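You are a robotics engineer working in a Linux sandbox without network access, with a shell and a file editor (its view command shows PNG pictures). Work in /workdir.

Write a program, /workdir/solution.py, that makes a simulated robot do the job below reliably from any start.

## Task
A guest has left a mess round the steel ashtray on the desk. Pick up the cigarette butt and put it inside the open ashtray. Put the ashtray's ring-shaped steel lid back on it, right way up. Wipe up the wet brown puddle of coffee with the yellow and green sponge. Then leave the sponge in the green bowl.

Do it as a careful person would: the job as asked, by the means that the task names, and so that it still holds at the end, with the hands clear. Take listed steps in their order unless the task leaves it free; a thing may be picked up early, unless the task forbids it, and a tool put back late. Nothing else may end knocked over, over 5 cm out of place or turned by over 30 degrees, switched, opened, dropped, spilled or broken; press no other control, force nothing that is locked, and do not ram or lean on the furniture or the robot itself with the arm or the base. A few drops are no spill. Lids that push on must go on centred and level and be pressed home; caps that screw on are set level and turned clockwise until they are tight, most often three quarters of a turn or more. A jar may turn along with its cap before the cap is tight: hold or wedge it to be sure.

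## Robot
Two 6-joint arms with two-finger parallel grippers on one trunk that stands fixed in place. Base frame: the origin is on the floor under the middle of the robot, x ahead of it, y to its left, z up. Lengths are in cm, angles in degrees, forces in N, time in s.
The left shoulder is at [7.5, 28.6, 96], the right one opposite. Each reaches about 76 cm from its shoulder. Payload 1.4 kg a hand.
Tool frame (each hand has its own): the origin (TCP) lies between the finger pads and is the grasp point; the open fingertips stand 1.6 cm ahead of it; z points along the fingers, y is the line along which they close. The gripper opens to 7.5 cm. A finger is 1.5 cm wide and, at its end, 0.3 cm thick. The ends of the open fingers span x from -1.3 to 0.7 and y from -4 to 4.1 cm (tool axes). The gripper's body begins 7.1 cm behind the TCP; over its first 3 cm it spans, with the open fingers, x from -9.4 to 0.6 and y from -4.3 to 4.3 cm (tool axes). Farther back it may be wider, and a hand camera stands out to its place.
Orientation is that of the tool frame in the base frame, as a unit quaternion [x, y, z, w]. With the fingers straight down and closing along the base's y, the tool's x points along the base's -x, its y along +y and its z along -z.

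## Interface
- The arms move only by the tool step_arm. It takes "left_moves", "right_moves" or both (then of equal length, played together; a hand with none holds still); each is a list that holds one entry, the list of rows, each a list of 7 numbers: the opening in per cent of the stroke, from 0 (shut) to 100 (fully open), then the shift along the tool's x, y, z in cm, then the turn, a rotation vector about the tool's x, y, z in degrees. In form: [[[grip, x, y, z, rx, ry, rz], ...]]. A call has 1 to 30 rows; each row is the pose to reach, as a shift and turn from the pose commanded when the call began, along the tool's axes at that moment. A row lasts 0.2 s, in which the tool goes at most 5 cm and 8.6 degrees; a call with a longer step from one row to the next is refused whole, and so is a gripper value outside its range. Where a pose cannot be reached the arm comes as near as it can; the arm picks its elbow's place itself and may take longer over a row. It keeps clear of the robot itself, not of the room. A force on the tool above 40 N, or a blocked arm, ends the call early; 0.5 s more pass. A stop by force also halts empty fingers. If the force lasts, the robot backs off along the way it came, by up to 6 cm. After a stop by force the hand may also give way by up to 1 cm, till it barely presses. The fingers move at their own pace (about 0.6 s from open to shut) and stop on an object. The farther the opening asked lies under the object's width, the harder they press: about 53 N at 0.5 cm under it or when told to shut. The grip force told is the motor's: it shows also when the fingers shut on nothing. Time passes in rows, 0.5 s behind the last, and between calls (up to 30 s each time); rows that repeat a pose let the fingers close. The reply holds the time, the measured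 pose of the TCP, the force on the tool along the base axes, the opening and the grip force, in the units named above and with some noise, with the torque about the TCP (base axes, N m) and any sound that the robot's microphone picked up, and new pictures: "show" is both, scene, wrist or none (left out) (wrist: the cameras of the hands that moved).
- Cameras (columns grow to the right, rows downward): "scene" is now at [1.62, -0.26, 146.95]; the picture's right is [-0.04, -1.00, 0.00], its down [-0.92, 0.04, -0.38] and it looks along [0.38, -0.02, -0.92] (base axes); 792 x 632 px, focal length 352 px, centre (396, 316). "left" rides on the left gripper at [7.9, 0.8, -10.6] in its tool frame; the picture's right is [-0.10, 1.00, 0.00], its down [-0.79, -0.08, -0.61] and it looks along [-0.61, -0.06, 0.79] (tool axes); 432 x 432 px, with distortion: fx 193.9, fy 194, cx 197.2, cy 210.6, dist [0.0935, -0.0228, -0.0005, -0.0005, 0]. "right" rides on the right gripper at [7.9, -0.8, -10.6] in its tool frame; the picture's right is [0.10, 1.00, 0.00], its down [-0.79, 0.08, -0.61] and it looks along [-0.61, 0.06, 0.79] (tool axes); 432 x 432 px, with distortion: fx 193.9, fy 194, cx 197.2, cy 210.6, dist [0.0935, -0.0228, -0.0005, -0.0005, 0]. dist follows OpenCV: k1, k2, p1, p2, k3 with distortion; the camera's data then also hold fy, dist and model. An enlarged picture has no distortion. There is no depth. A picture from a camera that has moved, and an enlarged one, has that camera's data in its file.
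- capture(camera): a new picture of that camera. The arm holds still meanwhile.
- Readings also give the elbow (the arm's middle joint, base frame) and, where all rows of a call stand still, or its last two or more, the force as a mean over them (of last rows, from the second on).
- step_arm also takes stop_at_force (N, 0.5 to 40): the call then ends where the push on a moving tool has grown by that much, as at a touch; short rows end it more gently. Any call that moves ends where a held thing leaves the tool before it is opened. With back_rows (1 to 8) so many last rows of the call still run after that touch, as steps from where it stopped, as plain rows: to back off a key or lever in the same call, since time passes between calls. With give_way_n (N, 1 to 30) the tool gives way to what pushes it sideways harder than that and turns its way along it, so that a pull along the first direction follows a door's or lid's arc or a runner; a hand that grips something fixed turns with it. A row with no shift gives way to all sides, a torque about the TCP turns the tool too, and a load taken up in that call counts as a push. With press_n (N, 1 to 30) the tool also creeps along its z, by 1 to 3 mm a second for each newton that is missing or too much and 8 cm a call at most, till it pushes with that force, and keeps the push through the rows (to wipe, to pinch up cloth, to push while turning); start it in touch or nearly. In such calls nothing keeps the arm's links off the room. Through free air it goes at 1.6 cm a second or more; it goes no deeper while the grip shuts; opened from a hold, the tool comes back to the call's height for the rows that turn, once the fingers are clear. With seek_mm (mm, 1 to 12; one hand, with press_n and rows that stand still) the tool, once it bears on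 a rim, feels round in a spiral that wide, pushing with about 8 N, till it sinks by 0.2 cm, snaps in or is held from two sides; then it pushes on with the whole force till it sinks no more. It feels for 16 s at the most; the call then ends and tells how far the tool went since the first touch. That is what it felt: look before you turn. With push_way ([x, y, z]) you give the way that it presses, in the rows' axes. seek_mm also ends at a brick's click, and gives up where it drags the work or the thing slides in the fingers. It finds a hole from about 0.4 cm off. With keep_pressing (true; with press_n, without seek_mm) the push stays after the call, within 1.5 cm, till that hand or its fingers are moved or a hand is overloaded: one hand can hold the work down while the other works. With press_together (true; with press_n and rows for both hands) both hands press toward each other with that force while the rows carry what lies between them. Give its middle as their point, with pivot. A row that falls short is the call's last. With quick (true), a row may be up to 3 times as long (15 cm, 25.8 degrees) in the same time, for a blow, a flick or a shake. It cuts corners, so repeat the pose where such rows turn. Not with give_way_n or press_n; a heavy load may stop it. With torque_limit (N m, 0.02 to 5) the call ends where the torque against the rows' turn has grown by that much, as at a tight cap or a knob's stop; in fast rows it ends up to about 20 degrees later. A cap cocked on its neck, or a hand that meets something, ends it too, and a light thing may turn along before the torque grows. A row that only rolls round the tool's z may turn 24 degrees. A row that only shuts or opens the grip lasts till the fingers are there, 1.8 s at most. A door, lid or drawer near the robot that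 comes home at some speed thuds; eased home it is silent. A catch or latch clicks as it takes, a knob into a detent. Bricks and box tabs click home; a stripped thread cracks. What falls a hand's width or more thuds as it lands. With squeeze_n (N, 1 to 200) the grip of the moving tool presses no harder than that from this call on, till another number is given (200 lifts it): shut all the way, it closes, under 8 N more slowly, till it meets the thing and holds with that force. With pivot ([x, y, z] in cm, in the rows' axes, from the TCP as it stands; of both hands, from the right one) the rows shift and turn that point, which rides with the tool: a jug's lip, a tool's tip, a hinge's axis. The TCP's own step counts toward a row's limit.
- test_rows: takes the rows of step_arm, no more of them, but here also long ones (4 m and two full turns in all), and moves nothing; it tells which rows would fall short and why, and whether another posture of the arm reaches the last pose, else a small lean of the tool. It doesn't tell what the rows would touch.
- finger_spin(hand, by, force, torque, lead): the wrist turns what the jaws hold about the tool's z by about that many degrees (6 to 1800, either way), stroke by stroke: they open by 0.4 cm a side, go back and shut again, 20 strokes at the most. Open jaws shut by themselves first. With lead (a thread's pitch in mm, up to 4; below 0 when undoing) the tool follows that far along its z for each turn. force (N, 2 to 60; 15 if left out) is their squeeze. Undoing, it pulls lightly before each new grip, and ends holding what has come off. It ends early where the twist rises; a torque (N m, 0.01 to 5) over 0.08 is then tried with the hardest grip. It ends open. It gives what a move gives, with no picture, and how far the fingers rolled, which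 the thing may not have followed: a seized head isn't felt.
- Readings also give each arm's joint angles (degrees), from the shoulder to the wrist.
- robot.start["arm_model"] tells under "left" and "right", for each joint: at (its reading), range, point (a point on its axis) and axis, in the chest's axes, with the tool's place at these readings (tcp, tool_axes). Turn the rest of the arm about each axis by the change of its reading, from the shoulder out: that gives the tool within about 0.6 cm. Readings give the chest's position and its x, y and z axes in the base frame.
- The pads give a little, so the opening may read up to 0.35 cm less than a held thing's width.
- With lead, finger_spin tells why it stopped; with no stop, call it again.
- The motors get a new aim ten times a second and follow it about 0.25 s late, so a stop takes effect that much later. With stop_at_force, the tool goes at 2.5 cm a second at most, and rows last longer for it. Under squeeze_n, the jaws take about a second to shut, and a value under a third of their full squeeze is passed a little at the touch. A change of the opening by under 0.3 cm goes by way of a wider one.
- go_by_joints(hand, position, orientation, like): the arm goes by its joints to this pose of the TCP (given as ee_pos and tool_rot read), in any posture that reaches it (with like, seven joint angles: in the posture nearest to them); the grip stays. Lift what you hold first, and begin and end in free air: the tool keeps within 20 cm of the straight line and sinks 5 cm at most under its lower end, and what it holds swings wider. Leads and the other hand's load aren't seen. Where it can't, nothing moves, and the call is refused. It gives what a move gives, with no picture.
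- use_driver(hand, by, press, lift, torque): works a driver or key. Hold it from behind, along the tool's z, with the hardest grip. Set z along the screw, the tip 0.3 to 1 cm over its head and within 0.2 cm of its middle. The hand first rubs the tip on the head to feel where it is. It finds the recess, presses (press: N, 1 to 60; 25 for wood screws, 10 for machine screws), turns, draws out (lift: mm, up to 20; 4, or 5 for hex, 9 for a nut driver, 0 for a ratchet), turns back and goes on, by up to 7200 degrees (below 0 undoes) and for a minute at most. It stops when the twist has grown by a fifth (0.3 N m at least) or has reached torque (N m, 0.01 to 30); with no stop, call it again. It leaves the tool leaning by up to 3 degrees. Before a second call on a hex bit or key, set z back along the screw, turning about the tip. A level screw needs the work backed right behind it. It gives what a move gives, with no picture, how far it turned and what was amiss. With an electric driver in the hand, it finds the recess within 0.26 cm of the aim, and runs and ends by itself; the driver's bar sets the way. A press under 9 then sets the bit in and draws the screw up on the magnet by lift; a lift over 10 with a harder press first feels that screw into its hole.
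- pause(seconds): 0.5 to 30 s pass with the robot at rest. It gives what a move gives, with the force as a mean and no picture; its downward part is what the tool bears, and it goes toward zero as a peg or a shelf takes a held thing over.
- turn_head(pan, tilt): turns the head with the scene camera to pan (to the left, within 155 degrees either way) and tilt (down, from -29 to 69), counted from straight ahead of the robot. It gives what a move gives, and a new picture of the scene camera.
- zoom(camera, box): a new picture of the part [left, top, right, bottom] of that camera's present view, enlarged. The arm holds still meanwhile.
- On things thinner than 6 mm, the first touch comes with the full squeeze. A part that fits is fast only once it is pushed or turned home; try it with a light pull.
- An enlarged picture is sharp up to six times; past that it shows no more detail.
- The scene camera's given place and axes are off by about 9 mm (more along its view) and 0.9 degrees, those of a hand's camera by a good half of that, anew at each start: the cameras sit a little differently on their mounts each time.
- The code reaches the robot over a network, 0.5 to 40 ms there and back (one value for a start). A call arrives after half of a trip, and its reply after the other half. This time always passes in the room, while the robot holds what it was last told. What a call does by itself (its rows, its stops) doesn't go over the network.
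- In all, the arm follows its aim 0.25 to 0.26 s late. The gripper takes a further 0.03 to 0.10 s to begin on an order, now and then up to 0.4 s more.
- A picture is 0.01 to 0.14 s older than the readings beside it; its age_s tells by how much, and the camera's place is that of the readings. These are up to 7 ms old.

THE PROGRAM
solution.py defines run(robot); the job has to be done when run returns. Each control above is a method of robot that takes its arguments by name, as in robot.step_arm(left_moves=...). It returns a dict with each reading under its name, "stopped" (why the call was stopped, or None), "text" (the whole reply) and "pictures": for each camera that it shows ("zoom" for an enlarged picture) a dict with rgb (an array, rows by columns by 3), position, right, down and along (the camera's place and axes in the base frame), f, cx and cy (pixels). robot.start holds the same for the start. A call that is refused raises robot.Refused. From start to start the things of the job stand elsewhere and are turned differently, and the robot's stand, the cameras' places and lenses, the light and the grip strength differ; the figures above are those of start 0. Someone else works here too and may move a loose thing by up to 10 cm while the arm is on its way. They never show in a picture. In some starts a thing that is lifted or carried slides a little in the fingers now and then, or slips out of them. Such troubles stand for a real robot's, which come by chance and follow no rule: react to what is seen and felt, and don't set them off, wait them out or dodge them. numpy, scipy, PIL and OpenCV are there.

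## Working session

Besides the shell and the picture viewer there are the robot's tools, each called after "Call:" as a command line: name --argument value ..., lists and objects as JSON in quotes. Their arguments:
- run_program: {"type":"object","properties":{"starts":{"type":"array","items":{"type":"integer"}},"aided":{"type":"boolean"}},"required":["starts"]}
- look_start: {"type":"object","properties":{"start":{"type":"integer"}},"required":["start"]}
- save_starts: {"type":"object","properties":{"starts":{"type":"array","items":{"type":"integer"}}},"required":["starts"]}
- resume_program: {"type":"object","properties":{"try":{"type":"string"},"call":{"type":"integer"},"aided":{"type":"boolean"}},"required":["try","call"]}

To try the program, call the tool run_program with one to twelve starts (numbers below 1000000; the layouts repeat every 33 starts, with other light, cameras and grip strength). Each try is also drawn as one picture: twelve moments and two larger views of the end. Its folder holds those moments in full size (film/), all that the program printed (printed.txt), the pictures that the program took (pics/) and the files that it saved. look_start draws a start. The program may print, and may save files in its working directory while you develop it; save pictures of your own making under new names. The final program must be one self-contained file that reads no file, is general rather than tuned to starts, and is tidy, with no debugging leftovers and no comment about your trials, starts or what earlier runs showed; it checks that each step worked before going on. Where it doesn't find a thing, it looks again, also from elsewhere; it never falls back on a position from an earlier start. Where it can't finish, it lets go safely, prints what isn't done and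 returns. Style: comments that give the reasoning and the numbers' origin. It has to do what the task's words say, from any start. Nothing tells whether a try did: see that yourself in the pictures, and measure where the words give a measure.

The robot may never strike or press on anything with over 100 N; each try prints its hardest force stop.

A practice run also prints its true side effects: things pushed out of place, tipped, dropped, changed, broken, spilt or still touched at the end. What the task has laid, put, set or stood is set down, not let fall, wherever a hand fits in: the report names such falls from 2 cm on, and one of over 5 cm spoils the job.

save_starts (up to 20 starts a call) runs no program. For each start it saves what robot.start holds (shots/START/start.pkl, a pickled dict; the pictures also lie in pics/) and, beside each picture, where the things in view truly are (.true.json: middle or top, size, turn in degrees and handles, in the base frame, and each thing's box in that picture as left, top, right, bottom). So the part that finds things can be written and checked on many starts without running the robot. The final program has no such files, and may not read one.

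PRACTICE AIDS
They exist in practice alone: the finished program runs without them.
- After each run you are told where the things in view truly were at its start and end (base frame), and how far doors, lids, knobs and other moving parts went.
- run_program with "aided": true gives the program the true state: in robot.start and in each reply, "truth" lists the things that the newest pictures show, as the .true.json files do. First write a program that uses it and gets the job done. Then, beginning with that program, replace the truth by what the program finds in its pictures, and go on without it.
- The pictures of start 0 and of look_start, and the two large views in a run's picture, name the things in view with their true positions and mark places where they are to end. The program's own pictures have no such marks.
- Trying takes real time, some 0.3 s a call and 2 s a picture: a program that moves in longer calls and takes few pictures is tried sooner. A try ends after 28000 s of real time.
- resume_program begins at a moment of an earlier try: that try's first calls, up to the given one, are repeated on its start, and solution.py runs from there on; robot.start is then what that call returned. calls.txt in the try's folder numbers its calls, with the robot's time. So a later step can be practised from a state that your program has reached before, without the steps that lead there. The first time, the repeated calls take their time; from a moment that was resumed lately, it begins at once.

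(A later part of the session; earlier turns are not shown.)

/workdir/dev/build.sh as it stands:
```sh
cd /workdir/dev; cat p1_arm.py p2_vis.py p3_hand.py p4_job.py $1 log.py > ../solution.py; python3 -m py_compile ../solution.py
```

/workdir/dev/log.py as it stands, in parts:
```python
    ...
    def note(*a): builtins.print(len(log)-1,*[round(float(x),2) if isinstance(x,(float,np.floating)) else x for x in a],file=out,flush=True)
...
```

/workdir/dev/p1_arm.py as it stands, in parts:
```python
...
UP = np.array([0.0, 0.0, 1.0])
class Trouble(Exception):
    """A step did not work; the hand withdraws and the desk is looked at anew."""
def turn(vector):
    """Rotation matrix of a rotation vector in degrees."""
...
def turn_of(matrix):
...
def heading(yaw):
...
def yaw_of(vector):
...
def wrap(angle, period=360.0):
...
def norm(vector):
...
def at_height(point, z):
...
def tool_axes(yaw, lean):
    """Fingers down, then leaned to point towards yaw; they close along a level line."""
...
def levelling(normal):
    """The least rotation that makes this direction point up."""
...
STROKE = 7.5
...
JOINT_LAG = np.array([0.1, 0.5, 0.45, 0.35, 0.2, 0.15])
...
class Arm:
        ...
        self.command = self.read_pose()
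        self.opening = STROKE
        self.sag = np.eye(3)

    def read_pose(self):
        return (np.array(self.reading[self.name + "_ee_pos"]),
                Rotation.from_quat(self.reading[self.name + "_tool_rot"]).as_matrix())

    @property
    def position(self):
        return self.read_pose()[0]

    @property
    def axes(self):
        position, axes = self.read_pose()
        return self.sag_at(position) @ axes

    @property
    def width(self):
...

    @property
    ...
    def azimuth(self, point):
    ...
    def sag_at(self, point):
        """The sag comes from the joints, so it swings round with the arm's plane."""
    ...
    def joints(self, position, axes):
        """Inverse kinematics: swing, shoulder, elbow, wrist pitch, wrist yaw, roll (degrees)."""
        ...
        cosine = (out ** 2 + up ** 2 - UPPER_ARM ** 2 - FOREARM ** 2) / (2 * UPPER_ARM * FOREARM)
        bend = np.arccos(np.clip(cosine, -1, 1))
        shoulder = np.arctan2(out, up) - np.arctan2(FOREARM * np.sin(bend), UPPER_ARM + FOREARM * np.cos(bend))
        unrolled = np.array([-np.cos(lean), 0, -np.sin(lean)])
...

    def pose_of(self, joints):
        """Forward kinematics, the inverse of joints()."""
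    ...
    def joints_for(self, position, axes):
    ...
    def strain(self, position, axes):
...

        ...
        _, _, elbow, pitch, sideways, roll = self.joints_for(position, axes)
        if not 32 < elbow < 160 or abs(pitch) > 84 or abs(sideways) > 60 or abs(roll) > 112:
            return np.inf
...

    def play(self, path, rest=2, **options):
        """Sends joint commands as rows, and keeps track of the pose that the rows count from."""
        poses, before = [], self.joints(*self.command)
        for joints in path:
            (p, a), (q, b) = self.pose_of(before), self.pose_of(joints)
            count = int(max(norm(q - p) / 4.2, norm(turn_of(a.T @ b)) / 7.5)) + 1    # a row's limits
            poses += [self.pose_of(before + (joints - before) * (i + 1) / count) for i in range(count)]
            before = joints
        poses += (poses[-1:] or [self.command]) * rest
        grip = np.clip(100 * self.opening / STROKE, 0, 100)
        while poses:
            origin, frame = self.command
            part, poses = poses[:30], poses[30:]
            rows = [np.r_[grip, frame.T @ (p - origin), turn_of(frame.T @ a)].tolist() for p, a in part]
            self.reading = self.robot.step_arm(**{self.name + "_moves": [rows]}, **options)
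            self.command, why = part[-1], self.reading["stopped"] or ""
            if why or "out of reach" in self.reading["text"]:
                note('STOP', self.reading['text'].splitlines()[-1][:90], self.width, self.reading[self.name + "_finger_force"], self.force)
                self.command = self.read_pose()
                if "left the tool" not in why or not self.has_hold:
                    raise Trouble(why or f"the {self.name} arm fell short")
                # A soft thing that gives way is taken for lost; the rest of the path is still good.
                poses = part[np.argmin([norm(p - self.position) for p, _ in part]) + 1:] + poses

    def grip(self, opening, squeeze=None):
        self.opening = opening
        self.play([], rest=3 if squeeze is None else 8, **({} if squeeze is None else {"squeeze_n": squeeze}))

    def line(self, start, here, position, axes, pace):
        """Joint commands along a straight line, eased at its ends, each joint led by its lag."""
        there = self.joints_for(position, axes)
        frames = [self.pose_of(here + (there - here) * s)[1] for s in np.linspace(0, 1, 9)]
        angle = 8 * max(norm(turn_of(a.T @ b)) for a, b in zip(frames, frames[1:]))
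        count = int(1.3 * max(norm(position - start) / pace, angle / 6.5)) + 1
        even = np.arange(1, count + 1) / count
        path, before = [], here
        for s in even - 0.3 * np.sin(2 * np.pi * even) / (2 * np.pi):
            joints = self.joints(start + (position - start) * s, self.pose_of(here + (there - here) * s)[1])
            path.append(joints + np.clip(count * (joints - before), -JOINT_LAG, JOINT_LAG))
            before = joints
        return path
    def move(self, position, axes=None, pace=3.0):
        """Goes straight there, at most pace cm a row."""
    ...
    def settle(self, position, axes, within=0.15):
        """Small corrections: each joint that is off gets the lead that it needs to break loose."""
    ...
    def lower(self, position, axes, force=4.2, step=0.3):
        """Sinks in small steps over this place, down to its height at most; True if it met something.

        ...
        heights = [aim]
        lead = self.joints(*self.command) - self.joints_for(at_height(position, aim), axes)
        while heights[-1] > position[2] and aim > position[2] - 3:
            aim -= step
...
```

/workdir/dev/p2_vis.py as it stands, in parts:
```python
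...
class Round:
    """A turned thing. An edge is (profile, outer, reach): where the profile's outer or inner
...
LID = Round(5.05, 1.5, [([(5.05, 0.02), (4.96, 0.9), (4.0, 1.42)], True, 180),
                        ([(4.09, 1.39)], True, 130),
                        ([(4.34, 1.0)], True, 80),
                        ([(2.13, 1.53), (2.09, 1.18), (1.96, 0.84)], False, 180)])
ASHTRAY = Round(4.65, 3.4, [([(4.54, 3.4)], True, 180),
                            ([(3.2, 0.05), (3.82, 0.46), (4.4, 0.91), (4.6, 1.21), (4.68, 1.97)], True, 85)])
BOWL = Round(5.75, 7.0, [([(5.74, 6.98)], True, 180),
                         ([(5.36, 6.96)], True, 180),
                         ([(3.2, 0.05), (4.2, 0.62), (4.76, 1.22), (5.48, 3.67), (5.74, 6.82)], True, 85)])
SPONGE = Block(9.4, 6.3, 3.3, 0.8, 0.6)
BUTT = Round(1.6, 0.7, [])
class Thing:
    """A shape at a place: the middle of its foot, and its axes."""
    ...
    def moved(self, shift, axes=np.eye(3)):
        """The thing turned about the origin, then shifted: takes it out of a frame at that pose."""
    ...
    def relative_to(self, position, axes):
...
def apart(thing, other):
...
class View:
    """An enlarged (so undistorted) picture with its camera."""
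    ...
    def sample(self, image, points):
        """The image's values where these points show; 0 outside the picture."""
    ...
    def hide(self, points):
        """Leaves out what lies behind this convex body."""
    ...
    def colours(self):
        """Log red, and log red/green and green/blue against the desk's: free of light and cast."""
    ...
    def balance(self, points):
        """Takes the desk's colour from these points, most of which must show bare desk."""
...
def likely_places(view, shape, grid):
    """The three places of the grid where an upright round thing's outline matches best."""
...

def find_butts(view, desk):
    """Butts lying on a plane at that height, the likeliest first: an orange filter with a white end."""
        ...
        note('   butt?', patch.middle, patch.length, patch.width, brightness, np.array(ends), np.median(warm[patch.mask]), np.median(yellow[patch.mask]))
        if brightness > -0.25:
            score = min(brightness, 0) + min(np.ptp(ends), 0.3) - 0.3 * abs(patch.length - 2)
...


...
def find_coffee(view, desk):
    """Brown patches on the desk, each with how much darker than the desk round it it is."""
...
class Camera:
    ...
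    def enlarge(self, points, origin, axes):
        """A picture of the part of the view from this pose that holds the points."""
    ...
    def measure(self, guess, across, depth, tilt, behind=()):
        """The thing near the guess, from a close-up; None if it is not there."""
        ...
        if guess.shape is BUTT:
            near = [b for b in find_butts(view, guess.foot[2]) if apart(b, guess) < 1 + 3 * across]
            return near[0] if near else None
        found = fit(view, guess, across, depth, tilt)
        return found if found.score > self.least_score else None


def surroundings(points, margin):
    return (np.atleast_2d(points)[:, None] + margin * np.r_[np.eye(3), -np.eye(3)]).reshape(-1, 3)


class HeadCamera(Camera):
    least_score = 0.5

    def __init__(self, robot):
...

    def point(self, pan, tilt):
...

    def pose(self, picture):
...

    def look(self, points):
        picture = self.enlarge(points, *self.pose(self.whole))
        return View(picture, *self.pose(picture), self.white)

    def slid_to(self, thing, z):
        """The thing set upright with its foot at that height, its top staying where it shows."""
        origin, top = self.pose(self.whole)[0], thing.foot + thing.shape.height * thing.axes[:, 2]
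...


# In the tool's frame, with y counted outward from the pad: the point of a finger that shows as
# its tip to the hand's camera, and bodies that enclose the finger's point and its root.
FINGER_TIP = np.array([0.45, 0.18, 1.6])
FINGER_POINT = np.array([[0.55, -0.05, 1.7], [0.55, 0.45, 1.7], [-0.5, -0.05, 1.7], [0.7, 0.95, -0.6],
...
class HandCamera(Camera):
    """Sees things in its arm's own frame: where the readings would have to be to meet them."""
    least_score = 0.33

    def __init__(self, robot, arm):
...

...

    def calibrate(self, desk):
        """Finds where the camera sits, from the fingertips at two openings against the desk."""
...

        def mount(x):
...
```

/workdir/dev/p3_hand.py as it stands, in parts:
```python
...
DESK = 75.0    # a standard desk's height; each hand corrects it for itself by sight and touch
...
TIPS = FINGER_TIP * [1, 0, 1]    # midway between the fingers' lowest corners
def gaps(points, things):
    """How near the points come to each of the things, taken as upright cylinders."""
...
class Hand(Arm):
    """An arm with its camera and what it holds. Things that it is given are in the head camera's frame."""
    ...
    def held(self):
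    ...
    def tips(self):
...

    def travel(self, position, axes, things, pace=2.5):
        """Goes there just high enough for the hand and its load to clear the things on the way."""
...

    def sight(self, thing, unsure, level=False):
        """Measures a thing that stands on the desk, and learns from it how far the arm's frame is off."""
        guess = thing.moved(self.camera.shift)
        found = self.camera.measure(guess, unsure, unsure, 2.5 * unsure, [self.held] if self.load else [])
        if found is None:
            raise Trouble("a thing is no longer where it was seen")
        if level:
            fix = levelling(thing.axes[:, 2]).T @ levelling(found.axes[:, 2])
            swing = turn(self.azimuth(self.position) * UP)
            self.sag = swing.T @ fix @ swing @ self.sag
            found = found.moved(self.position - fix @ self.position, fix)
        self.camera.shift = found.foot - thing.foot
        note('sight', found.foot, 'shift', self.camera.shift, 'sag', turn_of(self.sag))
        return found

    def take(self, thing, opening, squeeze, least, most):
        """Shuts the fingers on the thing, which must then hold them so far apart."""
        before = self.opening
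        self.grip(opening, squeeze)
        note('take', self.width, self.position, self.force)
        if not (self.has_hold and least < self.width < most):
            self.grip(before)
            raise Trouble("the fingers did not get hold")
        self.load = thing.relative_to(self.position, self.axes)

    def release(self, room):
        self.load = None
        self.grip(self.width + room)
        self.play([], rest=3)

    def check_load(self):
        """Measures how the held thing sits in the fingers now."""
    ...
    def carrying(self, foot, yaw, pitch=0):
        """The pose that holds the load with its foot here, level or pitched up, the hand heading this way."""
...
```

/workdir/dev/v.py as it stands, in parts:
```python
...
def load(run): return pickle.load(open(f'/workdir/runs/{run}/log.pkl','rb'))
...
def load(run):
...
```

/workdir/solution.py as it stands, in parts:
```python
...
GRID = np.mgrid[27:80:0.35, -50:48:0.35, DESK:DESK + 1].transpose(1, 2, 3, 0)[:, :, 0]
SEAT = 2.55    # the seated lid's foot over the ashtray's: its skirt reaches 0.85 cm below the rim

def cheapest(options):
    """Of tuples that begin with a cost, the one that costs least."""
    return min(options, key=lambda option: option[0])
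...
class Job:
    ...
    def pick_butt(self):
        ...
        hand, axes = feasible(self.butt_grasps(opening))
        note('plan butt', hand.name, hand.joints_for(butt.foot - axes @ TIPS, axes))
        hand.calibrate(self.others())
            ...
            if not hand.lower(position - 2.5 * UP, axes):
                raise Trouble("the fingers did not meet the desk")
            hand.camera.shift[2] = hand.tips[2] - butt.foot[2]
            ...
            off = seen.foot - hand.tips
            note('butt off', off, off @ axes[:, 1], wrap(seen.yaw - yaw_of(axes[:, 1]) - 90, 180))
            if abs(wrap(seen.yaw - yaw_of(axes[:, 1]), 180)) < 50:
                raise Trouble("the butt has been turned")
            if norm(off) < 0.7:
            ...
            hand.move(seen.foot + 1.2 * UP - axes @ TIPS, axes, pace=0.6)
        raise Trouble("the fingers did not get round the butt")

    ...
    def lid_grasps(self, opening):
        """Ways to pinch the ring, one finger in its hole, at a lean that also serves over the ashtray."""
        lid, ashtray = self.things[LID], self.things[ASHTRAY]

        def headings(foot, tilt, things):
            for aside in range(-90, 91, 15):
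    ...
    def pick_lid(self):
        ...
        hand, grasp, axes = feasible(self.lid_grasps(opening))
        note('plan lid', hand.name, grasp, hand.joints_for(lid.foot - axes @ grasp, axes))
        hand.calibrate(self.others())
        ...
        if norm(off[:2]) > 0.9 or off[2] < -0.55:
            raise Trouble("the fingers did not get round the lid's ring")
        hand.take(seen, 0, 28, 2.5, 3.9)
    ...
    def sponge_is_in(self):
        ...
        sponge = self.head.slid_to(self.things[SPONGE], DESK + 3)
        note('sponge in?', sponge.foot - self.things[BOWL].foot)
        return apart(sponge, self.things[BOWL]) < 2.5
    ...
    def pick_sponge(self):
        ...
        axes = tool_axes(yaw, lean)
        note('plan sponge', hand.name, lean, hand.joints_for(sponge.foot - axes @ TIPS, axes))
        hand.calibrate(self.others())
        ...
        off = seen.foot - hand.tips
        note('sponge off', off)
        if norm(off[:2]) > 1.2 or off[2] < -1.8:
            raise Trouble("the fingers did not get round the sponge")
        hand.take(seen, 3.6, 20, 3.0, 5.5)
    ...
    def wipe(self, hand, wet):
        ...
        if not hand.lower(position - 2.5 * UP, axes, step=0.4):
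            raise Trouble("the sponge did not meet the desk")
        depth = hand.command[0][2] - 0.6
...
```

View /workdir/dev/a.png

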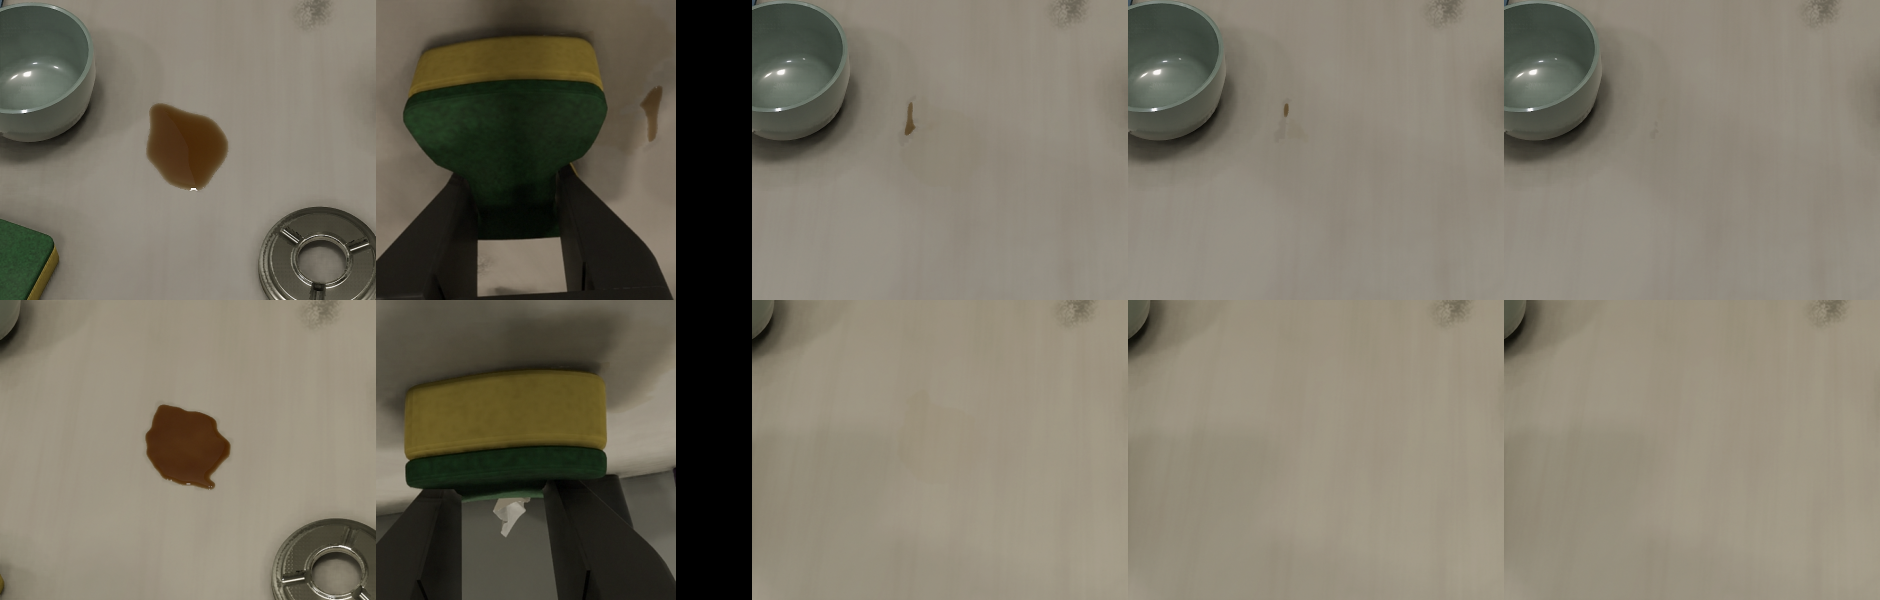

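```bash
cd /workdir/dev; python3 - <<'E'
s=open('p1_arm.py').read()
s=s.replace('''        bend = np.arccos(np.clip(cosine, -1, 1))
''','''        bend = np.arccos(np.clip(cosine, -1, 0.93))    # a straighter arm misreads its forces, so it falls short instead
''')
s=s.replace("if not 32 < elbow < 160","if not 39 < elbow < 160")
s=s.replace('''if "left the tool" not in why or not self.has_hold:''','''if not ("left the tool" in why and self.opening > 0 and self.has_hold):''')
s=s.replace('''        lead = self.joints(*self.command) - self.joints_for(at_height(position, aim), axes)
''','''        lead = np.clip(self.joints_for(position, axes) - self.joints_for(position + 3 * UP, axes), -JOINT_LAG, JOINT_LAG)
''')
open('p1_arm.py','w').write(s)

s=open('p2_vis.py').read()
s=s.replace('''    @property
    def top(self):''','''    @property
    def crown(self):
        """The middle of its top, which pictures fix better than its foot."""
        return self.foot + self.shape.height * self.axes[:, 2]

    @property
    def top(self):''')
a=s.index("\n    def slid_to("); b=s.index("\n\n# In the tool's frame, with y counted")
s=s[:a]+s[b:]
s=s.replace('''        return found if found.score > self.least_score else None
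''','''        return found if found.score > self.least_score else None

    def slid_to(self, thing, z, upright=True):
        """The thing with its foot at a known height, its top staying on the same line of sight."""
        axes = levelling(thing.axes[:, 2]) @ thing.axes if upright else thing.axes
        rise, ray = thing.shape.height * axes[:, 2], thing.crown - self.origin
        crown = self.origin + ray * (z + rise[2] - self.origin[2]) / ray[2]
        return Thing(thing.shape, crown - rise, axes, thing.score)
''')
s=s.replace('''    def look(self, points):
        picture = self.enlarge(points, *self.pose(self.whole))''','''    @property
    def origin(self):
        return self.pose(self.whole)[0]

    def look(self, points):
        picture = self.enlarge(points, *self.pose(self.whole))''')
s=s.replace('''    def look(self, points):
        position, axes = self.arm.position, self.arm.axes
        picture = self.enlarge(points, position + axes @ self.mount[0], axes @ self.mount[1])
        view = View(picture, position + axes @ self.mount[0], axes @ self.mount[1], self.white)''','''    @property
    def origin(self):
        return self.arm.position + self.arm.axes @ self.mount[0]

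    def look(self, points):
        position, axes = self.arm.position, self.arm.axes
        picture = self.enlarge(points, self.origin, axes @ self.mount[1])
        view = View(picture, self.origin, axes @ self.mount[1], self.white)''')
s=s.replace("def find_butts(view, desk):","def find_butts(view, desk, shade=0.25):").replace("if brightness > -0.25:","if brightness > -shade:")
s=s.replace("find_butts(view, guess.foot[2]) if","find_butts(view, guess.foot[2], self.shade) if")
s=s.replace("    least_score = 0.5\n","    least_score, shade = 0.45, 0.3\n").replace("    least_score = 0.33\n","    least_score, shade = 0.42, 0.9\n")
open('p2_vis.py','w').write(s)

s=open('p3_hand.py').read()
a=s.index("    def travel("); b=s.index("    def calibrate(")
s=s[:a]+'''    def play(self, path, rest=2, **options):
        super().play(path, rest, **options)
        if self.load and not self.has_hold:
            raise Trouble("the held thing slipped out")

    def travel(self, position, axes, things, pace=2.5):
        """Goes there, or stays above it, just high enough for the hand and its load to clear the things."""
        self.parked = False
        start, here, there = self.position, self.joints(*self.read_pose()), self.joints_for(position, axes)
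        parts, heights = self.parts(max(self.width, self.opening)), []
        for s in np.linspace(0, 1, 20):
            place = at_height(start + s * (position - start), 0)
            points = place + parts @ (self.sag_at(place) @ self.pose_of(here + s * (there - here))[1]).T - self.camera.shift
            floor = np.full(len(points), DESK)
            for thing in things:
                over = norm((points - thing.foot)[:, :2]) < thing.shape.radius + 2.5
                floor[over] = np.maximum(floor[over], thing.top)
            heights.append((floor + 1.8 - points[:, 2]).max())
        if start[2] < max(heights):
            self.move(at_height(start, max(heights)), pace=1.5)
        self.move(at_height(position, max(*heights, position[2])), axes, pace)
        if max(heights[-1], position[2]) < max(heights) - 0.3:
            self.move(at_height(position, max(heights[-1], position[2])), axes, pace=1.5)

    def free_spots(self, things):
        """Places on this hand's side of the desk, those with most room for the hand first."""
        def room(spot):
            return min(10, gaps(spot - np.outer([0, 6, 12], heading(self.azimuth(spot))), things).min())

        return sorted((np.array([x, self.side * y, DESK]) for y in (38, 45, 31, 24, 17) for x in (49, 55)), key=room, reverse=True)

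    def park(self, things):
        """Gets out of the head camera's sight: beside the trunk, or with a load, low over the desk's side."""
        if self.load:
            spot = self.free_spots(things)[0]
            self.travel(*self.carrying(spot + self.camera.shift + 3 * UP, self.azimuth(spot)), things)
        elif not self.parked:
            yaw = 35 if self.side > 0 else -20
            if self.position[2] < DESK + 12:
                self.move(at_height(self.position, DESK + 13), pace=1.5)
            self.move(at_height(self.base + 18 * heading(yaw), DESK + 23), tool_axes(yaw, 0), pace=4)
            self.parked = True

    def put_down(self, things):
        self.park(things)
        self.lower(at_height(self.position, DESK), self.axes)
        self.release(STROKE)

    def recover(self):
        """After a mishap: keeps a load that it still has, else lets go, and doubts what it had learned."""
        self.reading = self.robot.pause(seconds=1)
        self.camera.shift = np.zeros(3)
        if not (self.load and self.has_hold):
            self.sag = np.eye(3)
            self.release(self.opening and STROKE or self.width + 2)

'''+s[b:]
a=s.index("    def sight("); b=s.index("    def check_load(")
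s=s[:a]+'''    def sight(self, thing, unsure, level=False):
        """Measures a thing at rest, and learns from it how far the arm's frame is off; with level, also its sag."""
        guess = thing.moved(self.camera.shift)
        found = self.camera.measure(guess, unsure, unsure, 2.5 * unsure, [self.held] if self.load else [])
        # The two frames differ by up to 3 cm, and that changes by up to 1.5 cm across the desk.
        if found is None or apart(found, guess) > (2.5 if self.camera.shift.any() else 4.5):
            raise Trouble("a thing is no longer where it was seen")
        if level:
            fix = levelling(thing.axes[:, 2]).T @ levelling(found.axes[:, 2])
            swing = turn(self.azimuth(self.position) * UP)
            self.sag = swing.T @ fix @ swing @ self.sag
            found = found.moved(self.position - fix @ self.position, fix)
        self.camera.shift = found.crown - thing.crown
        note('sight', found.foot, 'shift', self.camera.shift, 'sag', turn_of(self.sag))
        return found

    def take(self, thing, opening, squeeze, least, most):
        """Shuts the fingers on the thing, which must then hold them so far apart."""
        self.grip(opening, squeeze)
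        note('take', self.width, self.position, self.force)
        if not (self.has_hold and least < self.width < most):
            raise Trouble("the fingers did not get hold")
        self.load = thing.relative_to(self.position, self.axes)

    def release(self, opening):
        self.load, self.opening = None, opening
        self.play([], rest=6)

'''+s[b:]
open('p3_hand.py','w').write(s)
E
cat > p4_job.py <<'E'


# ---------------------------------------------------------------- the desk

# The part of the desk that the arms reach, in steps of about a pixel of the head's picture.
GRID = np.mgrid[27:80:0.35, -50:48:0.35, DESK:DESK + 1].transpose(1, 2, 3, 0)[:, :, 0]
SEAT = 2.55    # the seated lid's foot over the ashtray's: its skirt reaches 0.85 cm below the rim
PUDDLE = Round(6.0, 0.1, [])


class Desk:
    """Where the things are, in the head camera's frame."""

    def __init__(self, robot):
        self.head = HeadCamera(robot)
        self.hands = [Hand(robot, name) for name in ("left", "right")]
        self.things = {}      # by shape
        self.spill = None     # points of the puddle as it was before any wiping
        self.fresh = False    # whether the hands have done nothing since the last survey

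    def __getitem__(self, shape):
        if shape not in self.things:
            raise Trouble("a thing was not found")
        return self.things[shape]

    def holder(self, shape):
        return next((hand for hand in self.hands if hand.load and hand.load.shape is shape), None)

    def without(self, *shapes):
        """All that lies on the desk but these."""
        return [thing for shape, thing in self.things.items() if shape not in shapes and not self.holder(shape)]

    def lookouts(self):
        """Cameras to search with, each brought into place when its turn comes."""
        for tilt in (55, 62):
            self.head.point(0, tilt)
            yield self.head
        for hand in self.hands[::-1]:
            for x, y, yaw in () if hand.load else ((36, 15, 0), (50, 36, -60)):
                hand.travel(np.array([x, hand.side * y, DESK + 18]), tool_axes(hand.side * yaw, 0), self.without())
                yield hand.camera
            hand.park(self.without())

    def survey(self, needed):
        """Finds all things anew, looking on from elsewhere while a needed one is missing."""
        def complete():
            return all(shape in self.things or self.holder(shape) for shape in needed)

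        if self.fresh and complete():
            return
        for hand in self.hands:
            hand.park(self.without())
        before, self.things = self.things, {shape: t for shape, t in self.things.items() if shape is PUDDLE}
        for camera in self.lookouts():
            self.search(camera, before, PUDDLE in needed)
            if complete():
                break
        for hand in self.hands:
            if not hand.load:
                hand.park(self.without())
        self.fresh = True

    def search(self, camera, before, for_puddle):
        wide = camera.look(GRID.reshape(-1, 3))
        wide.balance(GRID[40:110:4, 40:-40:4].reshape(-1, 3))
        found = {}
        # An ashtray's outline also fits the lid, so the lid is found first and its place then ruled out.
        for shape in (BOWL, LID, ASHTRAY, SPONGE, BUTT):
            if shape not in self.things and not self.holder(shape):
                thing = self.find(camera, wide, shape, [t for s, t in {**self.things, **found}.items() if s in (BOWL, LID, ASHTRAY)])
                if thing:
                    found[shape] = thing
        heights = [found[shape].foot[2] for shape in (LID, ASHTRAY, BOWL) if shape in found]
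        if camera is self.head and not camera.advance and heights:
            # The things' known sizes tell how far off the desk is, and so where the camera sits along its view.
            camera.advance = (DESK - np.mean(heights[:2])) / wide.axes[2, 2]
            note('advance', camera.advance)
            return self.search(camera, before, for_puddle)
        for shape, thing in found.items():
            self.things[shape] = camera.slid_to(thing, DESK)
        if LID in found:
            self.place_lid(camera, found[LID], self.things.get(ASHTRAY) or before.get(ASHTRAY))
        if BUTT in found and ASHTRAY in self.things:
            if apart(camera.slid_to(found[BUTT], DESK + ASHTRAY.height), self[ASHTRAY]) < ASHTRAY.radius + 0.3:
                self.things[BUTT] = Thing(BUTT, self[ASHTRAY].foot)    # it shows through the opening
        if for_puddle and PUDDLE not in self.things:
            self.find_puddle(camera, wide)

    @staticmethod
    def find(camera, wide, shape, taken):
        if shape in (BUTT, SPONGE):
            guesses = (find_butts if shape is BUTT else find_sponges)(wide, DESK)[:3]
        else:
            guesses = [guess for guess in likely_places(wide, shape, GRID) if all(apart(guess, t) > 6 for t in taken)]
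        best = None
        for across, tilt in ((0.5, 3), (1.5, 12)):
            for guess in guesses:
                found = camera.measure(guess, across, 2, tilt)
                if found and (shape is BUTT or found.score > 0.62):
                    return found
                if found and (best is None or found.score > best.score):
                    best = found
        return best or (Thing(SPONGE, guesses[0].foot, guesses[0].axes) if shape is SPONGE and guesses else None)

    def place_lid(self, camera, lid, ashtray):
        """A lid at the ashtray may lie on it, or lean on it, and hide it."""
        if ashtray and apart(camera.slid_to(lid, DESK + 2), ashtray) < LID.radius + ASHTRAY.radius:
            rise = LID.radius * np.sin(np.radians(lid.tilt))
            if apart(camera.slid_to(lid, DESK + SEAT), ashtray) < ASHTRAY.radius:
                rise = min(SEAT + rise, ASHTRAY.height)
            self.things[LID], self.things[ASHTRAY] = camera.slid_to(lid, DESK + rise, upright=False), ashtray

    def find_puddle(self, camera, wide):
        """The wet puddle is dark; a dry stain is only a little darker than the desk."""
        puddles = [p for p in find_coffee(wide, DESK) if p.darkness > 0.4 and p.warmth > 0.3 and 4 < p.area < 300
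                   and norm(GRID - p.middle).min() < 1]
        if puddles:
            puddle = max(puddles, key=lambda p: p.area)
            view = camera.look(surroundings(puddle.border, 5))
            near = GRID[norm(GRID - puddle.middle) < puddle.length / 2 + 5]
            self.spill = np.vstack([puddle.middle, near[self.tint(view, near) > 0.4]])
            self.things[PUDDLE] = Thing(PUDDLE, puddle.middle)

    def tint(self, view, points):
        """Log red/blue of the desk at these points; nan where a thing hides it."""
        for thing in self.without(PUDDLE):
            view.hide(surroundings(thing.body, 0.8))
        _, warm, yellow = view.colours()
        return np.where(view.sample(1 - view.hidden, points), view.sample(cv2.GaussianBlur(warm + yellow, (0, 0), 4), points), np.nan)

    def coffee_left(self):
        """Points of the puddle's place that are still browner than the desk round it, and drops near it."""
        near = GRID[norm(GRID - self[PUDDLE].foot) < 14]
        distance = norm(near[:, None] - self.spill).min(axis=1)
        tint = self.tint(self.head.look(surroundings(self.spill, 6)), near)
        tint -= np.nanmedian(tint[(distance > 1) & (distance < 3)])
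        note('film', np.nanpercentile(tint[distance == 0], [5, 50, 95, 100]) * 100, np.nanpercentile(tint[(distance > 1) & (distance < 6)], [0, 5, 95, 100]) * 100)
        # Shadows and grain vary the clean desk's tint by up to 0.03.
        return near[(tint > np.where(distance < 1, 0.04, 0.25)) & (distance < 6)]


# ---------------------------------------------------------------- the steps

def cheapest(options):
    """Of tuples that begin with a cost, the one that costs least."""
    return min(options, key=lambda option: option[0], default=(np.inf,))


def choose(options):
    cost, *choice = cheapest(options)
    note('cost', cost)
    if cost == np.inf:
        raise Trouble("out of reach")
    return choice


def ways_to_hold(hand, feet, things, pitches=(0,)):
    """Headings and pitches with which the hand's load can have its foot at each of these places."""
    for aside in range(-60, 61, 10):
        for pitch in pitches:
            yaw = hand.azimuth(feet[0]) + aside
            cost = max(hand.cost(*hand.carrying(foot, yaw, pitch), hand.width, things) for foot in feet)
            yield cost + (aside / 60) ** 2 + (pitch / 12) ** 2, yaw, pitch


class Step:
    def __init__(self, desk):
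        self.desk = desk


class BinButt(Step):
    name, needs = "the butt is not in the ashtray", (BUTT, ASHTRAY)

    def is_done(self):
        return not self.desk.holder(BUTT) and apart(self.desk[BUTT], self.desk[ASHTRAY]) < 1

    def ways_in(self, hand):
        """Ways to bring the fingertips down to the ashtray's floor."""
        floor = self.desk[ASHTRAY].foot
        for aside in (-30, -15, 0, 15, 30):
            for lean in range(0, 55, 5):
                axes = tool_axes(hand.azimuth(floor) + aside, lean)
                cost = hand.cost(floor + UP - axes @ TIPS, axes, 1, self.desk.without(BUTT, ASHTRAY))
                yield cost + hand.strain(floor + 6 * UP - axes @ TIPS, axes) + (aside / 60) ** 2 + (lean / 60) ** 2, axes

    def grasps(self):
        """Ways to pinch the butt. A little askew will do, as it swings round between the fingers."""
        butt, things = self.desk[BUTT], self.desk.without(BUTT)
        for hand in self.desk.hands:
            later = cheapest(self.ways_in(hand))[0]
            for askew, flip, lean, opening in product((-24, -12, 0, 12, 24), (0, 180), range(0, 45, 5), (3.2, 2.2)):
                yaw = butt.yaw + askew + flip
                axes = tool_axes(yaw, lean)
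                dislike = (askew / 25) ** 2 + (lean / 30) ** 2 + (wrap(yaw - hand.azimuth(butt.foot)) / 200) ** 2 - opening / 2
                yield hand.cost(butt.foot - axes @ TIPS, axes, opening, things) + later + dislike, hand, axes, opening

    def pick(self):
        butt = self.desk[BUTT]
        hand, axes, opening = choose(self.grasps())
        note('plan butt', hand.name, opening, hand.joints_for(butt.foot - axes @ TIPS, axes))
        hand.calibrate(self.desk.without())
        hand.opening = opening
        hand.travel(butt.foot + hand.camera.shift + 6 * UP - axes @ TIPS, axes, self.desk.without())
        seen = hand.sight(butt, 1.2)
        hand.move(seen.foot + 3 * UP - axes @ TIPS, axes, pace=1)
        seen, height = hand.sight(butt, 0.7), 1.6
        for _ in range(4):
            position = seen.foot - axes @ TIPS
            hand.move(position + height * UP, axes, pace=0.6)
            if not hand.lower(position - 2.5 * UP, axes):
                raise Trouble("the fingers did not meet the desk")
            # The butt is too small to tell its distance, but the touch has told the desk's height.
            hand.camera.shift[2] = hand.tips[2] - butt.foot[2]
            seen, height = hand.sight(butt, 0.7), 1.0
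            off = seen.foot - hand.tips
            note('butt off', off, off @ axes[:, 1], wrap(seen.yaw - yaw_of(axes[:, 1]) - 90, 180))
            if abs(wrap(seen.yaw - yaw_of(axes[:, 1]), 180)) < 50:
                raise Trouble("the butt has been turned")
            if norm(off) < 0.7:
                hand.take(seen, 0, 14, 0.3, 1.6)
                return hand
            hand.move(hand.position + 1.5 * UP, axes, pace=0.6)
        raise Trouble("the fingers did not get round the butt")

    def act(self):
        hand, ashtray = self.desk.holder(BUTT) or self.pick(), self.desk[ASHTRAY]
        axes, = choose(self.ways_in(hand))
        hand.travel(ashtray.foot + hand.camera.shift + 6 * UP - axes @ TIPS, axes, self.desk.without())
        seen = hand.sight(ashtray, 1.2, level=True)
        hand.move(seen.foot + 4.5 * UP - axes @ TIPS, axes, pace=1)
        seen = hand.sight(ashtray, 0.4)
        position = seen.foot - axes @ hand.load.foot
        position[2] = seen.foot[2] + 0.6 - (hand.load.body @ axes.T)[:, 2].min()
        hand.move(position + UP, axes, pace=0.8)
        hand.lower(position, axes)
        hand.release(hand.width + 1.5)
        hand.move(position + 5 * UP, axes, pace=1.5)


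class PutLidOn(Step):
    name, needs = "the lid is not on the ashtray", (LID, ASHTRAY)
    RING = 3.5       # the radius midway across the ring, which is 3.1 cm wide
    OPENING = 5.8    # puts the inner finger in the middle of the hole

    def is_done(self):
        """A lid that has caught on the rim stands at 7 degrees or more, or lies well off centre."""
        if self.desk.holder(LID):
            return False
        note('lid on?', self.desk[LID].foot - self.desk[ASHTRAY].foot, self.desk[LID].tilt)
        return apart(self.desk[LID], self.desk[ASHTRAY]) < 0.8 and self.desk[LID].tilt < 3.5

    def headings(self, hand, grasp, lean, lid, things):
        for aside in range(-90, 91, 15):
            axes = levelling(lid.axes[:, 2]).T @ tool_axes(hand.azimuth(lid.foot) - grasp[1] + aside, lean)
            position = lid.foot - axes @ grasp
            yield hand.cost(position, axes, self.OPENING, things) + hand.strain(position + 5 * UP, axes) + (aside / 60) ** 2, axes

    def grasps(self):
        """Ways to pinch the ring, one finger in its hole, at a lean that also serves over the ashtray.

        The lid had best stick out towards the robot's middle, where the head can see it.
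        """
        lid, seated = self.desk[LID], self.desk[ASHTRAY].moved(SEAT * UP)
        for hand, side, lean in product(self.desk.hands, (-1, 1), range(20, 48, 3)):
            grasp = TIPS + [0, self.RING * side, 0]
            now, axes = cheapest(self.headings(hand, grasp, lean, lid, self.desk.without(LID, BUTT)))
            later, _ = cheapest(self.headings(hand, grasp, lean, seated, self.desk.without(LID, ASHTRAY, BUTT)))
            yield now + later + (lean / 60) ** 2 + (side == hand.side), hand, grasp, axes

    def pick(self):
        lid = self.desk[LID]
        hand, grasp, axes = choose(self.grasps())
        note('plan lid', hand.name, grasp, hand.joints_for(lid.foot - axes @ grasp, axes))
        hand.calibrate(self.desk.without())
        hand.opening = self.OPENING
        hand.travel(lid.foot + hand.camera.shift + 6 * UP - axes @ grasp, axes, self.desk.without())
        for height, unsure in ((3, 1.2), (2, 0.4)):
            position = hand.sight(lid, unsure, level=True).foot - axes @ grasp
            hand.move(position + height * UP, axes, pace=0.8)
        hand.move(position + 0.8 * UP, axes, pace=0.6)
        hand.lower(position + 0.3 * UP, axes, step=0.2)
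        seen = hand.sight(lid, 0.4)
        off = seen.foot - hand.position - hand.axes @ grasp
        note('lid off', off)
        if norm(off[:2]) > 0.9 or off[2] < -0.55:
            raise Trouble("the fingers did not get round the lid's ring")
        hand.take(seen, 0, 28, 2.5, 3.9)
        hand.move(hand.position + 2 * UP, pace=0.8)
        hand.check_load()
        return hand

    def off_centre(self, hand, unsure):
        """How far the held lid is off the ashtray's axis; None if the head does not see it.

        The lid hides the rim from the hand's camera, but the head has seen the rim and now sees the lid.
        """
        guess = hand.held.moved(-hand.camera.shift)
        found = self.desk.head.measure(guess, unsure, 0.3, 1)
        if found is None:
            return None
        found = self.desk.head.slid_to(found, guess.foot[2])
        hand.camera.shift = hand.held.crown - found.crown
        note('offset', found.foot - self.desk[ASHTRAY].foot, 'was', guess.foot - self.desk[ASHTRAY].foot)
        return apart(found, self.desk[ASHTRAY])

    def act(self):
        desk = self.desk
        hand = desk.holder(LID) or self.pick()
        yaw, _ = choose(ways_to_hold(hand, [desk[ASHTRAY].foot + SEAT * UP], desk.without(ASHTRAY, BUTT)))

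        def over_rim(gap):
            return hand.carrying(desk[ASHTRAY].crown + hand.camera.shift + gap * UP, yaw)

        hand.travel(*over_rim(3.8), desk.without(), pace=2)
        hand.check_load()
        self.off_centre(hand, 1.2)
        hand.move(*over_rim(3.2), pace=0.6)
        hand.sight(desk[ASHTRAY], 0.6)
        ashtray = desk.head.measure(desk[ASHTRAY], 0.6, 0.05, 0.3, [hand.held.moved(-hand.camera.shift)])
        if ashtray and apart(ashtray, desk[ASHTRAY]) > 0.25:
            desk.things[ASHTRAY] = desk.head.slid_to(ashtray, DESK)
        self.off_centre(hand, 0.6)
        hand.move(*over_rim(0.5), pace=0.5)
        hand.check_load()
        for _ in range(4):    # the lid has about 0.3 cm of play on the rim
            if (self.off_centre(hand, 0.4) or norm((hand.position - over_rim(0.5)[0])[:2])) < 0.15:
                break
            hand.settle(*over_rim(0.5), within=0.1)
        position, axes = over_rim(SEAT - ASHTRAY.height)
        hand.move(position, axes, pace=0.25)
        note('down', hand.position - position, hand.force)
        hand.move(position - 0.6 * UP, axes, pace=0.25)
        note('down', hand.position - position, hand.force)
        hand.release(hand.width + 2)
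        hand.move(hand.position + 4 * UP, axes, pace=1)


class SpongeStep(Step):
    BITE = 1.3    # the fingertips' height over the sponge's underside, so that they stay off the desk
    PITCHES = range(0, 30, 4)

    def grasps(self):
        """Ways to grip the sponge across, at a lean that also reaches the puddle and the bowl."""
        desk = self.desk

        def strain(foot, pitch):
            axes = tool_axes(hand.azimuth(foot), lean + pitch)
            return hand.strain(foot + self.BITE * UP - axes @ TIPS, axes) + (pitch / 12) ** 2

        for hand, lean in product(desk.hands, range(10, 47, 3)):
            later = min(strain(desk[BOWL].crown + 4 * UP, pitch) for pitch in self.PITCHES)
            if PUDDLE in self.needs:
                later += strain(desk[PUDDLE].foot + 2 * heading(hand.azimuth(desk[PUDDLE].foot)), 0)
            for yaw in (desk[SPONGE].yaw, desk[SPONGE].yaw + 180):
                axes = tool_axes(yaw, lean)
                now = hand.cost(desk[SPONGE].foot + self.BITE * UP - axes @ TIPS, axes, STROKE, desk.without(SPONGE, PUDDLE))
                yield now + later + (lean / 60) ** 2, hand, yaw, lean

    def pick(self):
        sponge = self.desk[SPONGE]
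        hand, yaw, lean = choose(self.grasps())
        axes = tool_axes(yaw, lean)
        note('plan sponge', hand.name, lean, hand.joints_for(sponge.foot - axes @ TIPS, axes))
        hand.calibrate(self.desk.without())
        hand.opening = STROKE
        hand.travel(sponge.foot + hand.camera.shift + 8 * UP - axes @ TIPS, axes, self.desk.without())
        for height, unsure in ((5.2, 1.2), (4.2, 0.4)):
            seen = hand.sight(sponge, unsure, level=True)
            sponge = Thing(SPONGE, sponge.foot, seen.axes)
            axes = tool_axes(yaw + wrap(seen.yaw - yaw, 180), lean)
            position = seen.foot - axes @ TIPS
            hand.move(position + height * UP, axes, pace=1)
        hand.settle(position + 4.0 * UP, axes, 0.3)
        hand.move(position + 2.6 * UP, axes, pace=0.6)
        hand.lower(position + self.BITE * UP, axes)
        seen = hand.sight(sponge, 0.4)
        off = seen.foot - hand.tips
        note('sponge off', off)
        if norm(off[:2]) > 1.2 or off[2] < -self.BITE - 0.6:
            raise Trouble("the fingers did not get round the sponge")
        hand.take(sponge.moved(hand.camera.shift), 3.6, 20, 3.0, 5.5)    # squeezed so far, it holds with 8 N
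        hand.move(hand.position + 2.5 * UP, pace=0.8)
        return hand


class Wipe(SpongeStep):
    name, needs = "the coffee is not wiped up", (SPONGE, PUDDLE, BOWL)
    dry = False

    def is_done(self):
        return self.dry

    def patterns(self, hand, wet):
        """Lanes of strokes across the sponge's length that cover the wet points and stop short of other things."""
        things, parts = self.desk.without(PUDDLE), hand.parts(hand.width)
        for aside in range(-60, 61, 15):
            yaw = hand.azimuth(wet.mean(axis=0)) + aside
            frame, (offset, axes) = turn(yaw * UP), hand.carrying(np.zeros(3), yaw)
            low, high = (wet @ frame).min(axis=0), (wet @ frame).max(axis=0)
            inset = min(2.5, (high[0] - low[0]) / 2 - 0.7)
            lanes = [[foot for foot in (frame @ [along, across, DESK] for across in np.arange(low[1] - 2, high[1] + 2.4, 0.5))
                      if hand.strain(foot + offset, axes) < 3 and gaps(foot + offset + parts @ axes.T, things).min() > 0.7]
                     for along in np.linspace(low[0] + inset, high[0] - inset, int((high[0] - low[0] - 2 * inset) / 4) + 2)]
            lanes = [lane for lane in lanes if len(lane) > 3 and norm(lane[-1] - lane[0]) < 0.5 * len(lane) - 0.25]
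            if lanes:
                feet = np.vstack(lanes)
                covered = (abs((wet[:, None] - feet) @ frame) < [3.5, 1.2, 1]).all(axis=2).any(axis=1)
                strain = max(hand.strain(foot + offset, axes) for foot in feet)
                yield 30 * (1 - covered.mean()) + strain + (aside / 60) ** 2, yaw, [(lane[0], lane[-1]) for lane in lanes]

    def wipe(self, hand, wet):
        yaw, lanes = choose(self.patterns(hand, wet))
        offset, axes = hand.carrying(hand.camera.shift, yaw)
        hand.travel(lanes[0][0] + offset + 1.8 * UP, axes, self.desk.without())
        hand.move(lanes[0][0] + offset + 1.2 * UP, axes, pace=1)
        if not hand.lower(lanes[0][0] + offset - 2.5 * UP, axes, step=0.4):
            raise Trouble("the sponge did not meet the desk")
        depth, lag = hand.command[0][2] - 0.3, 0.5    # the soft arm then presses with about 4 N
        for ends in lanes:
            for start, end in (ends, ends[::-1]) * 2:
                # Drag leaves the sponge behind its command, so each stroke aims farther by the last one's lag.
                way = (end - start) / norm(end - start)
                aim = at_height(end + offset + lag * way, depth)
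                stroke = np.linspace(hand.command[0], aim, int(norm(aim - hand.command[0]) / 1.3) + 2)[1:]
                hand.play([hand.joints_for(point, axes) for point in stroke], rest=0)
                lag = np.clip((aim - hand.position) @ way, 0, 2.5)
                note('  stroke', lag, hand.position - end - offset, hand.force)
        hand.move(hand.position + 3 * UP, axes, pace=1)

    def act(self):
        hand = self.desk.holder(SPONGE) or self.pick()
        self.wipe(hand, self.desk.spill)
        wet = self.desk.spill    # the first round leaves a film too faint to rely on seeing
        for _ in range(3):
            self.wipe(hand, wet)
            hand.park(self.desk.without())
            wet = self.desk.coffee_left()
            self.dry = len(wet) < 3
            if self.dry:
                return


class StowSponge(SpongeStep):
    name, needs = "the sponge is not in the bowl", (SPONGE, BOWL)

    def is_done(self):
        """Its green top shows in the middle of the bowl's opening."""
        if self.desk.holder(SPONGE):
            return False
        sponge = self.desk.head.slid_to(self.desk[SPONGE], DESK + BOWL.height - SPONGE.height)
        note('sponge in?', sponge.foot - self.desk[BOWL].foot)
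        return apart(sponge, self.desk[BOWL]) < 2

    def act(self):
        hand, bowl = self.desk.holder(SPONGE) or self.pick(), self.desk[BOWL]
        yaw, pitch = choose(ways_to_hold(hand, [bowl.crown + 4 * UP, bowl.crown - 4 * UP], self.desk.without(BOWL), self.PITCHES))

        def over_rim(gap):
            return hand.carrying(bowl.crown + hand.camera.shift + gap * UP, yaw, pitch)

        hand.travel(*over_rim(4), self.desk.without())
        hand.sight(bowl, 1.2)
        hand.move(*over_rim(3.2), pace=1)
        hand.sight(bowl, 0.3)
        position, axes = over_rim(1.5)
        hand.move(position, axes, pace=0.6)
        hand.settle(position, axes, within=0.25)
        hand.move(*over_rim(0), pace=0.4)
        # The sponge's corners slide down the wall. Deeper than this, the opened fingers would meet the rim.
        position[2] = (bowl.crown + hand.camera.shift - axes @ TIPS)[2] + 2.5 * axes[2, 2]
        hand.lower(position, axes, force=5, step=0.4)
        note('stowed', pitch, hand.held.foot - hand.camera.shift - bowl.foot, hand.position - position)
        if hand.position[2] > position[2] + 1.5:
            raise Trouble("the sponge caught on the bowl's rim")
        hand.release(STROKE)
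        hand.move(hand.position + 6 * UP, pace=0.6)


def achieve(step, robot):
    """Does the step until a fresh look shows it done; False if it still is not after several goes."""
    desk, goes = step.desk, 7
    for go in range(goes + 1):
        try:
            if isinstance(step, Wipe) and step.is_done():
                return True
            desk.survey(step.needs)
            if step.is_done():
                return True
            if go < goes:
                desk.fresh = False
                step.act()
        except (Trouble, robot.Refused) as trouble:
            note('TROUBLE', trouble)
            desk.fresh = False
            for hand in desk.hands:
                if not hand.parked:
                    with suppress(Trouble, robot.Refused):
                        hand.recover()
                        if hand.load and go % 3 == 2:    # the way it is held may be what is wrong
                            hand.put_down(desk.without())
    return False


def run(robot):
    desk = Desk(robot)
    steps = [BinButt(desk), PutLidOn(desk), Wipe(desk), StowSponge(desk)]
    done = {}
    for step in steps + [steps[1]]:    # the lid is checked once more, as the sponge has worked next to it
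        done[step.name] = done.get(step.name, True) and achieve(step, robot)
        for hand in desk.hands:
            if hand.load and not isinstance(step, Wipe):
                with suppress(Trouble, robot.Refused):
                    hand.put_down(desk.without())
                    hand.park(desk.without())
                desk.fresh = False
    for name in done:
        if not done[name]:
            print("Not done:", name)
E
sed -i '1i from contextlib import suppress\nfrom itertools import product\n' p1_arm.py
cat > e6.py <<'E'

_whole=run
def run(robot):
    desk=Desk(robot); achieve(PutLidOn(desk),robot); hand=desk.hands[1]; lid=desk[LID]
    axes=tool_axes(hand.azimuth(lid.foot),20); hand.opening=5.5
    hand.travel(lid.foot+hand.camera.shift+5*UP-axes@TIPS,axes,desk.without()); seen=hand.sight(lid,1,True); p=seen.foot-axes@TIPS
    hand.move(p+3*UP,axes); hand.sight(lid,.4); desk.head.measure(lid,.3,.05,1)
    hand.lower(p-2*UP,axes,force=16); hand.move(p+3*UP,axes); hand.sight(lid,.4); desk.head.measure(lid,.3,.05,1)
E
sh build.sh e6.py
```

```text
(no output)
```

Call:
run_program --starts '[17]' --aided true

```text
start 17: the program ran to its end; ended at 94 s after 83 calls; force stops 0; side effects: sponge was laid on the spill, not wiped over it; picture: runs/010_start17/film.png
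truly, at the start (base frame, cm): cigarette butt middle [43.4, -27.7, 75.4], turned 43.0 degrees; corner ashtray middle [49.3, -17.9, 76.7], turned 88.0 degrees; corner ashtray lid middle [37.7, 1.6, 75.7], turned -87.0 degrees; sponge middle [40.1, 22.9, 76.6]; slop bowl middle [68.0, 20.7, 78.9], turned 89.0 degrees; yellow flask middle [8.7, -60.7, 82.8], turned -180.0 degrees; crumpled tissue middle [6.4, -68.4, 73.9], its own corners [[4.7, -64.6, 76.3], [8.9, -64.4, 73.8], [9.9, -70.7, 75.7], [6.1, -71.8, 77.2]], 55% lying open
truly, at the end (base frame, cm): cigarette butt middle [43.4, -27.7, 75.4], turned 43.0 degrees; corner ashtray middle [49.8, -17.7, 76.7], turned 88.0 degrees; corner ashtray lid middle [50.0, -17.7, 78.3], turned -115.0 degrees; sponge middle [40.1, 22.9, 76.6]; slop bowl middle [68.0, 20.7, 78.9], turned 89.0 degrees; middle desk drawer middle [53.0, -1.5, 63.8], slid to 0.0 (shut 0.0, open 29.0); right desk drawer middle [53.4, -41.2, 64.1], slid to 0.0 (shut 0.0, open 29.0); used napkin middle [82.7, -10.6, 77.0], its own corners [[75.5, -11.0, 78.7], [82.1, -4.3, 75.3], [90.0, -10.5, 75.1], [84.2, -13.9, 82.4]], 58% lying open
truly, parts that move: right desk drawer slides from 0 (shut) to 290 (open) mm: 0 at the start, 0 to 0 on the way, 0 at the end; middle desk drawer slides from 0 (shut) to 290 (open) mm: 0 at the start, 0 to 0 on the way, 0 at the end
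```

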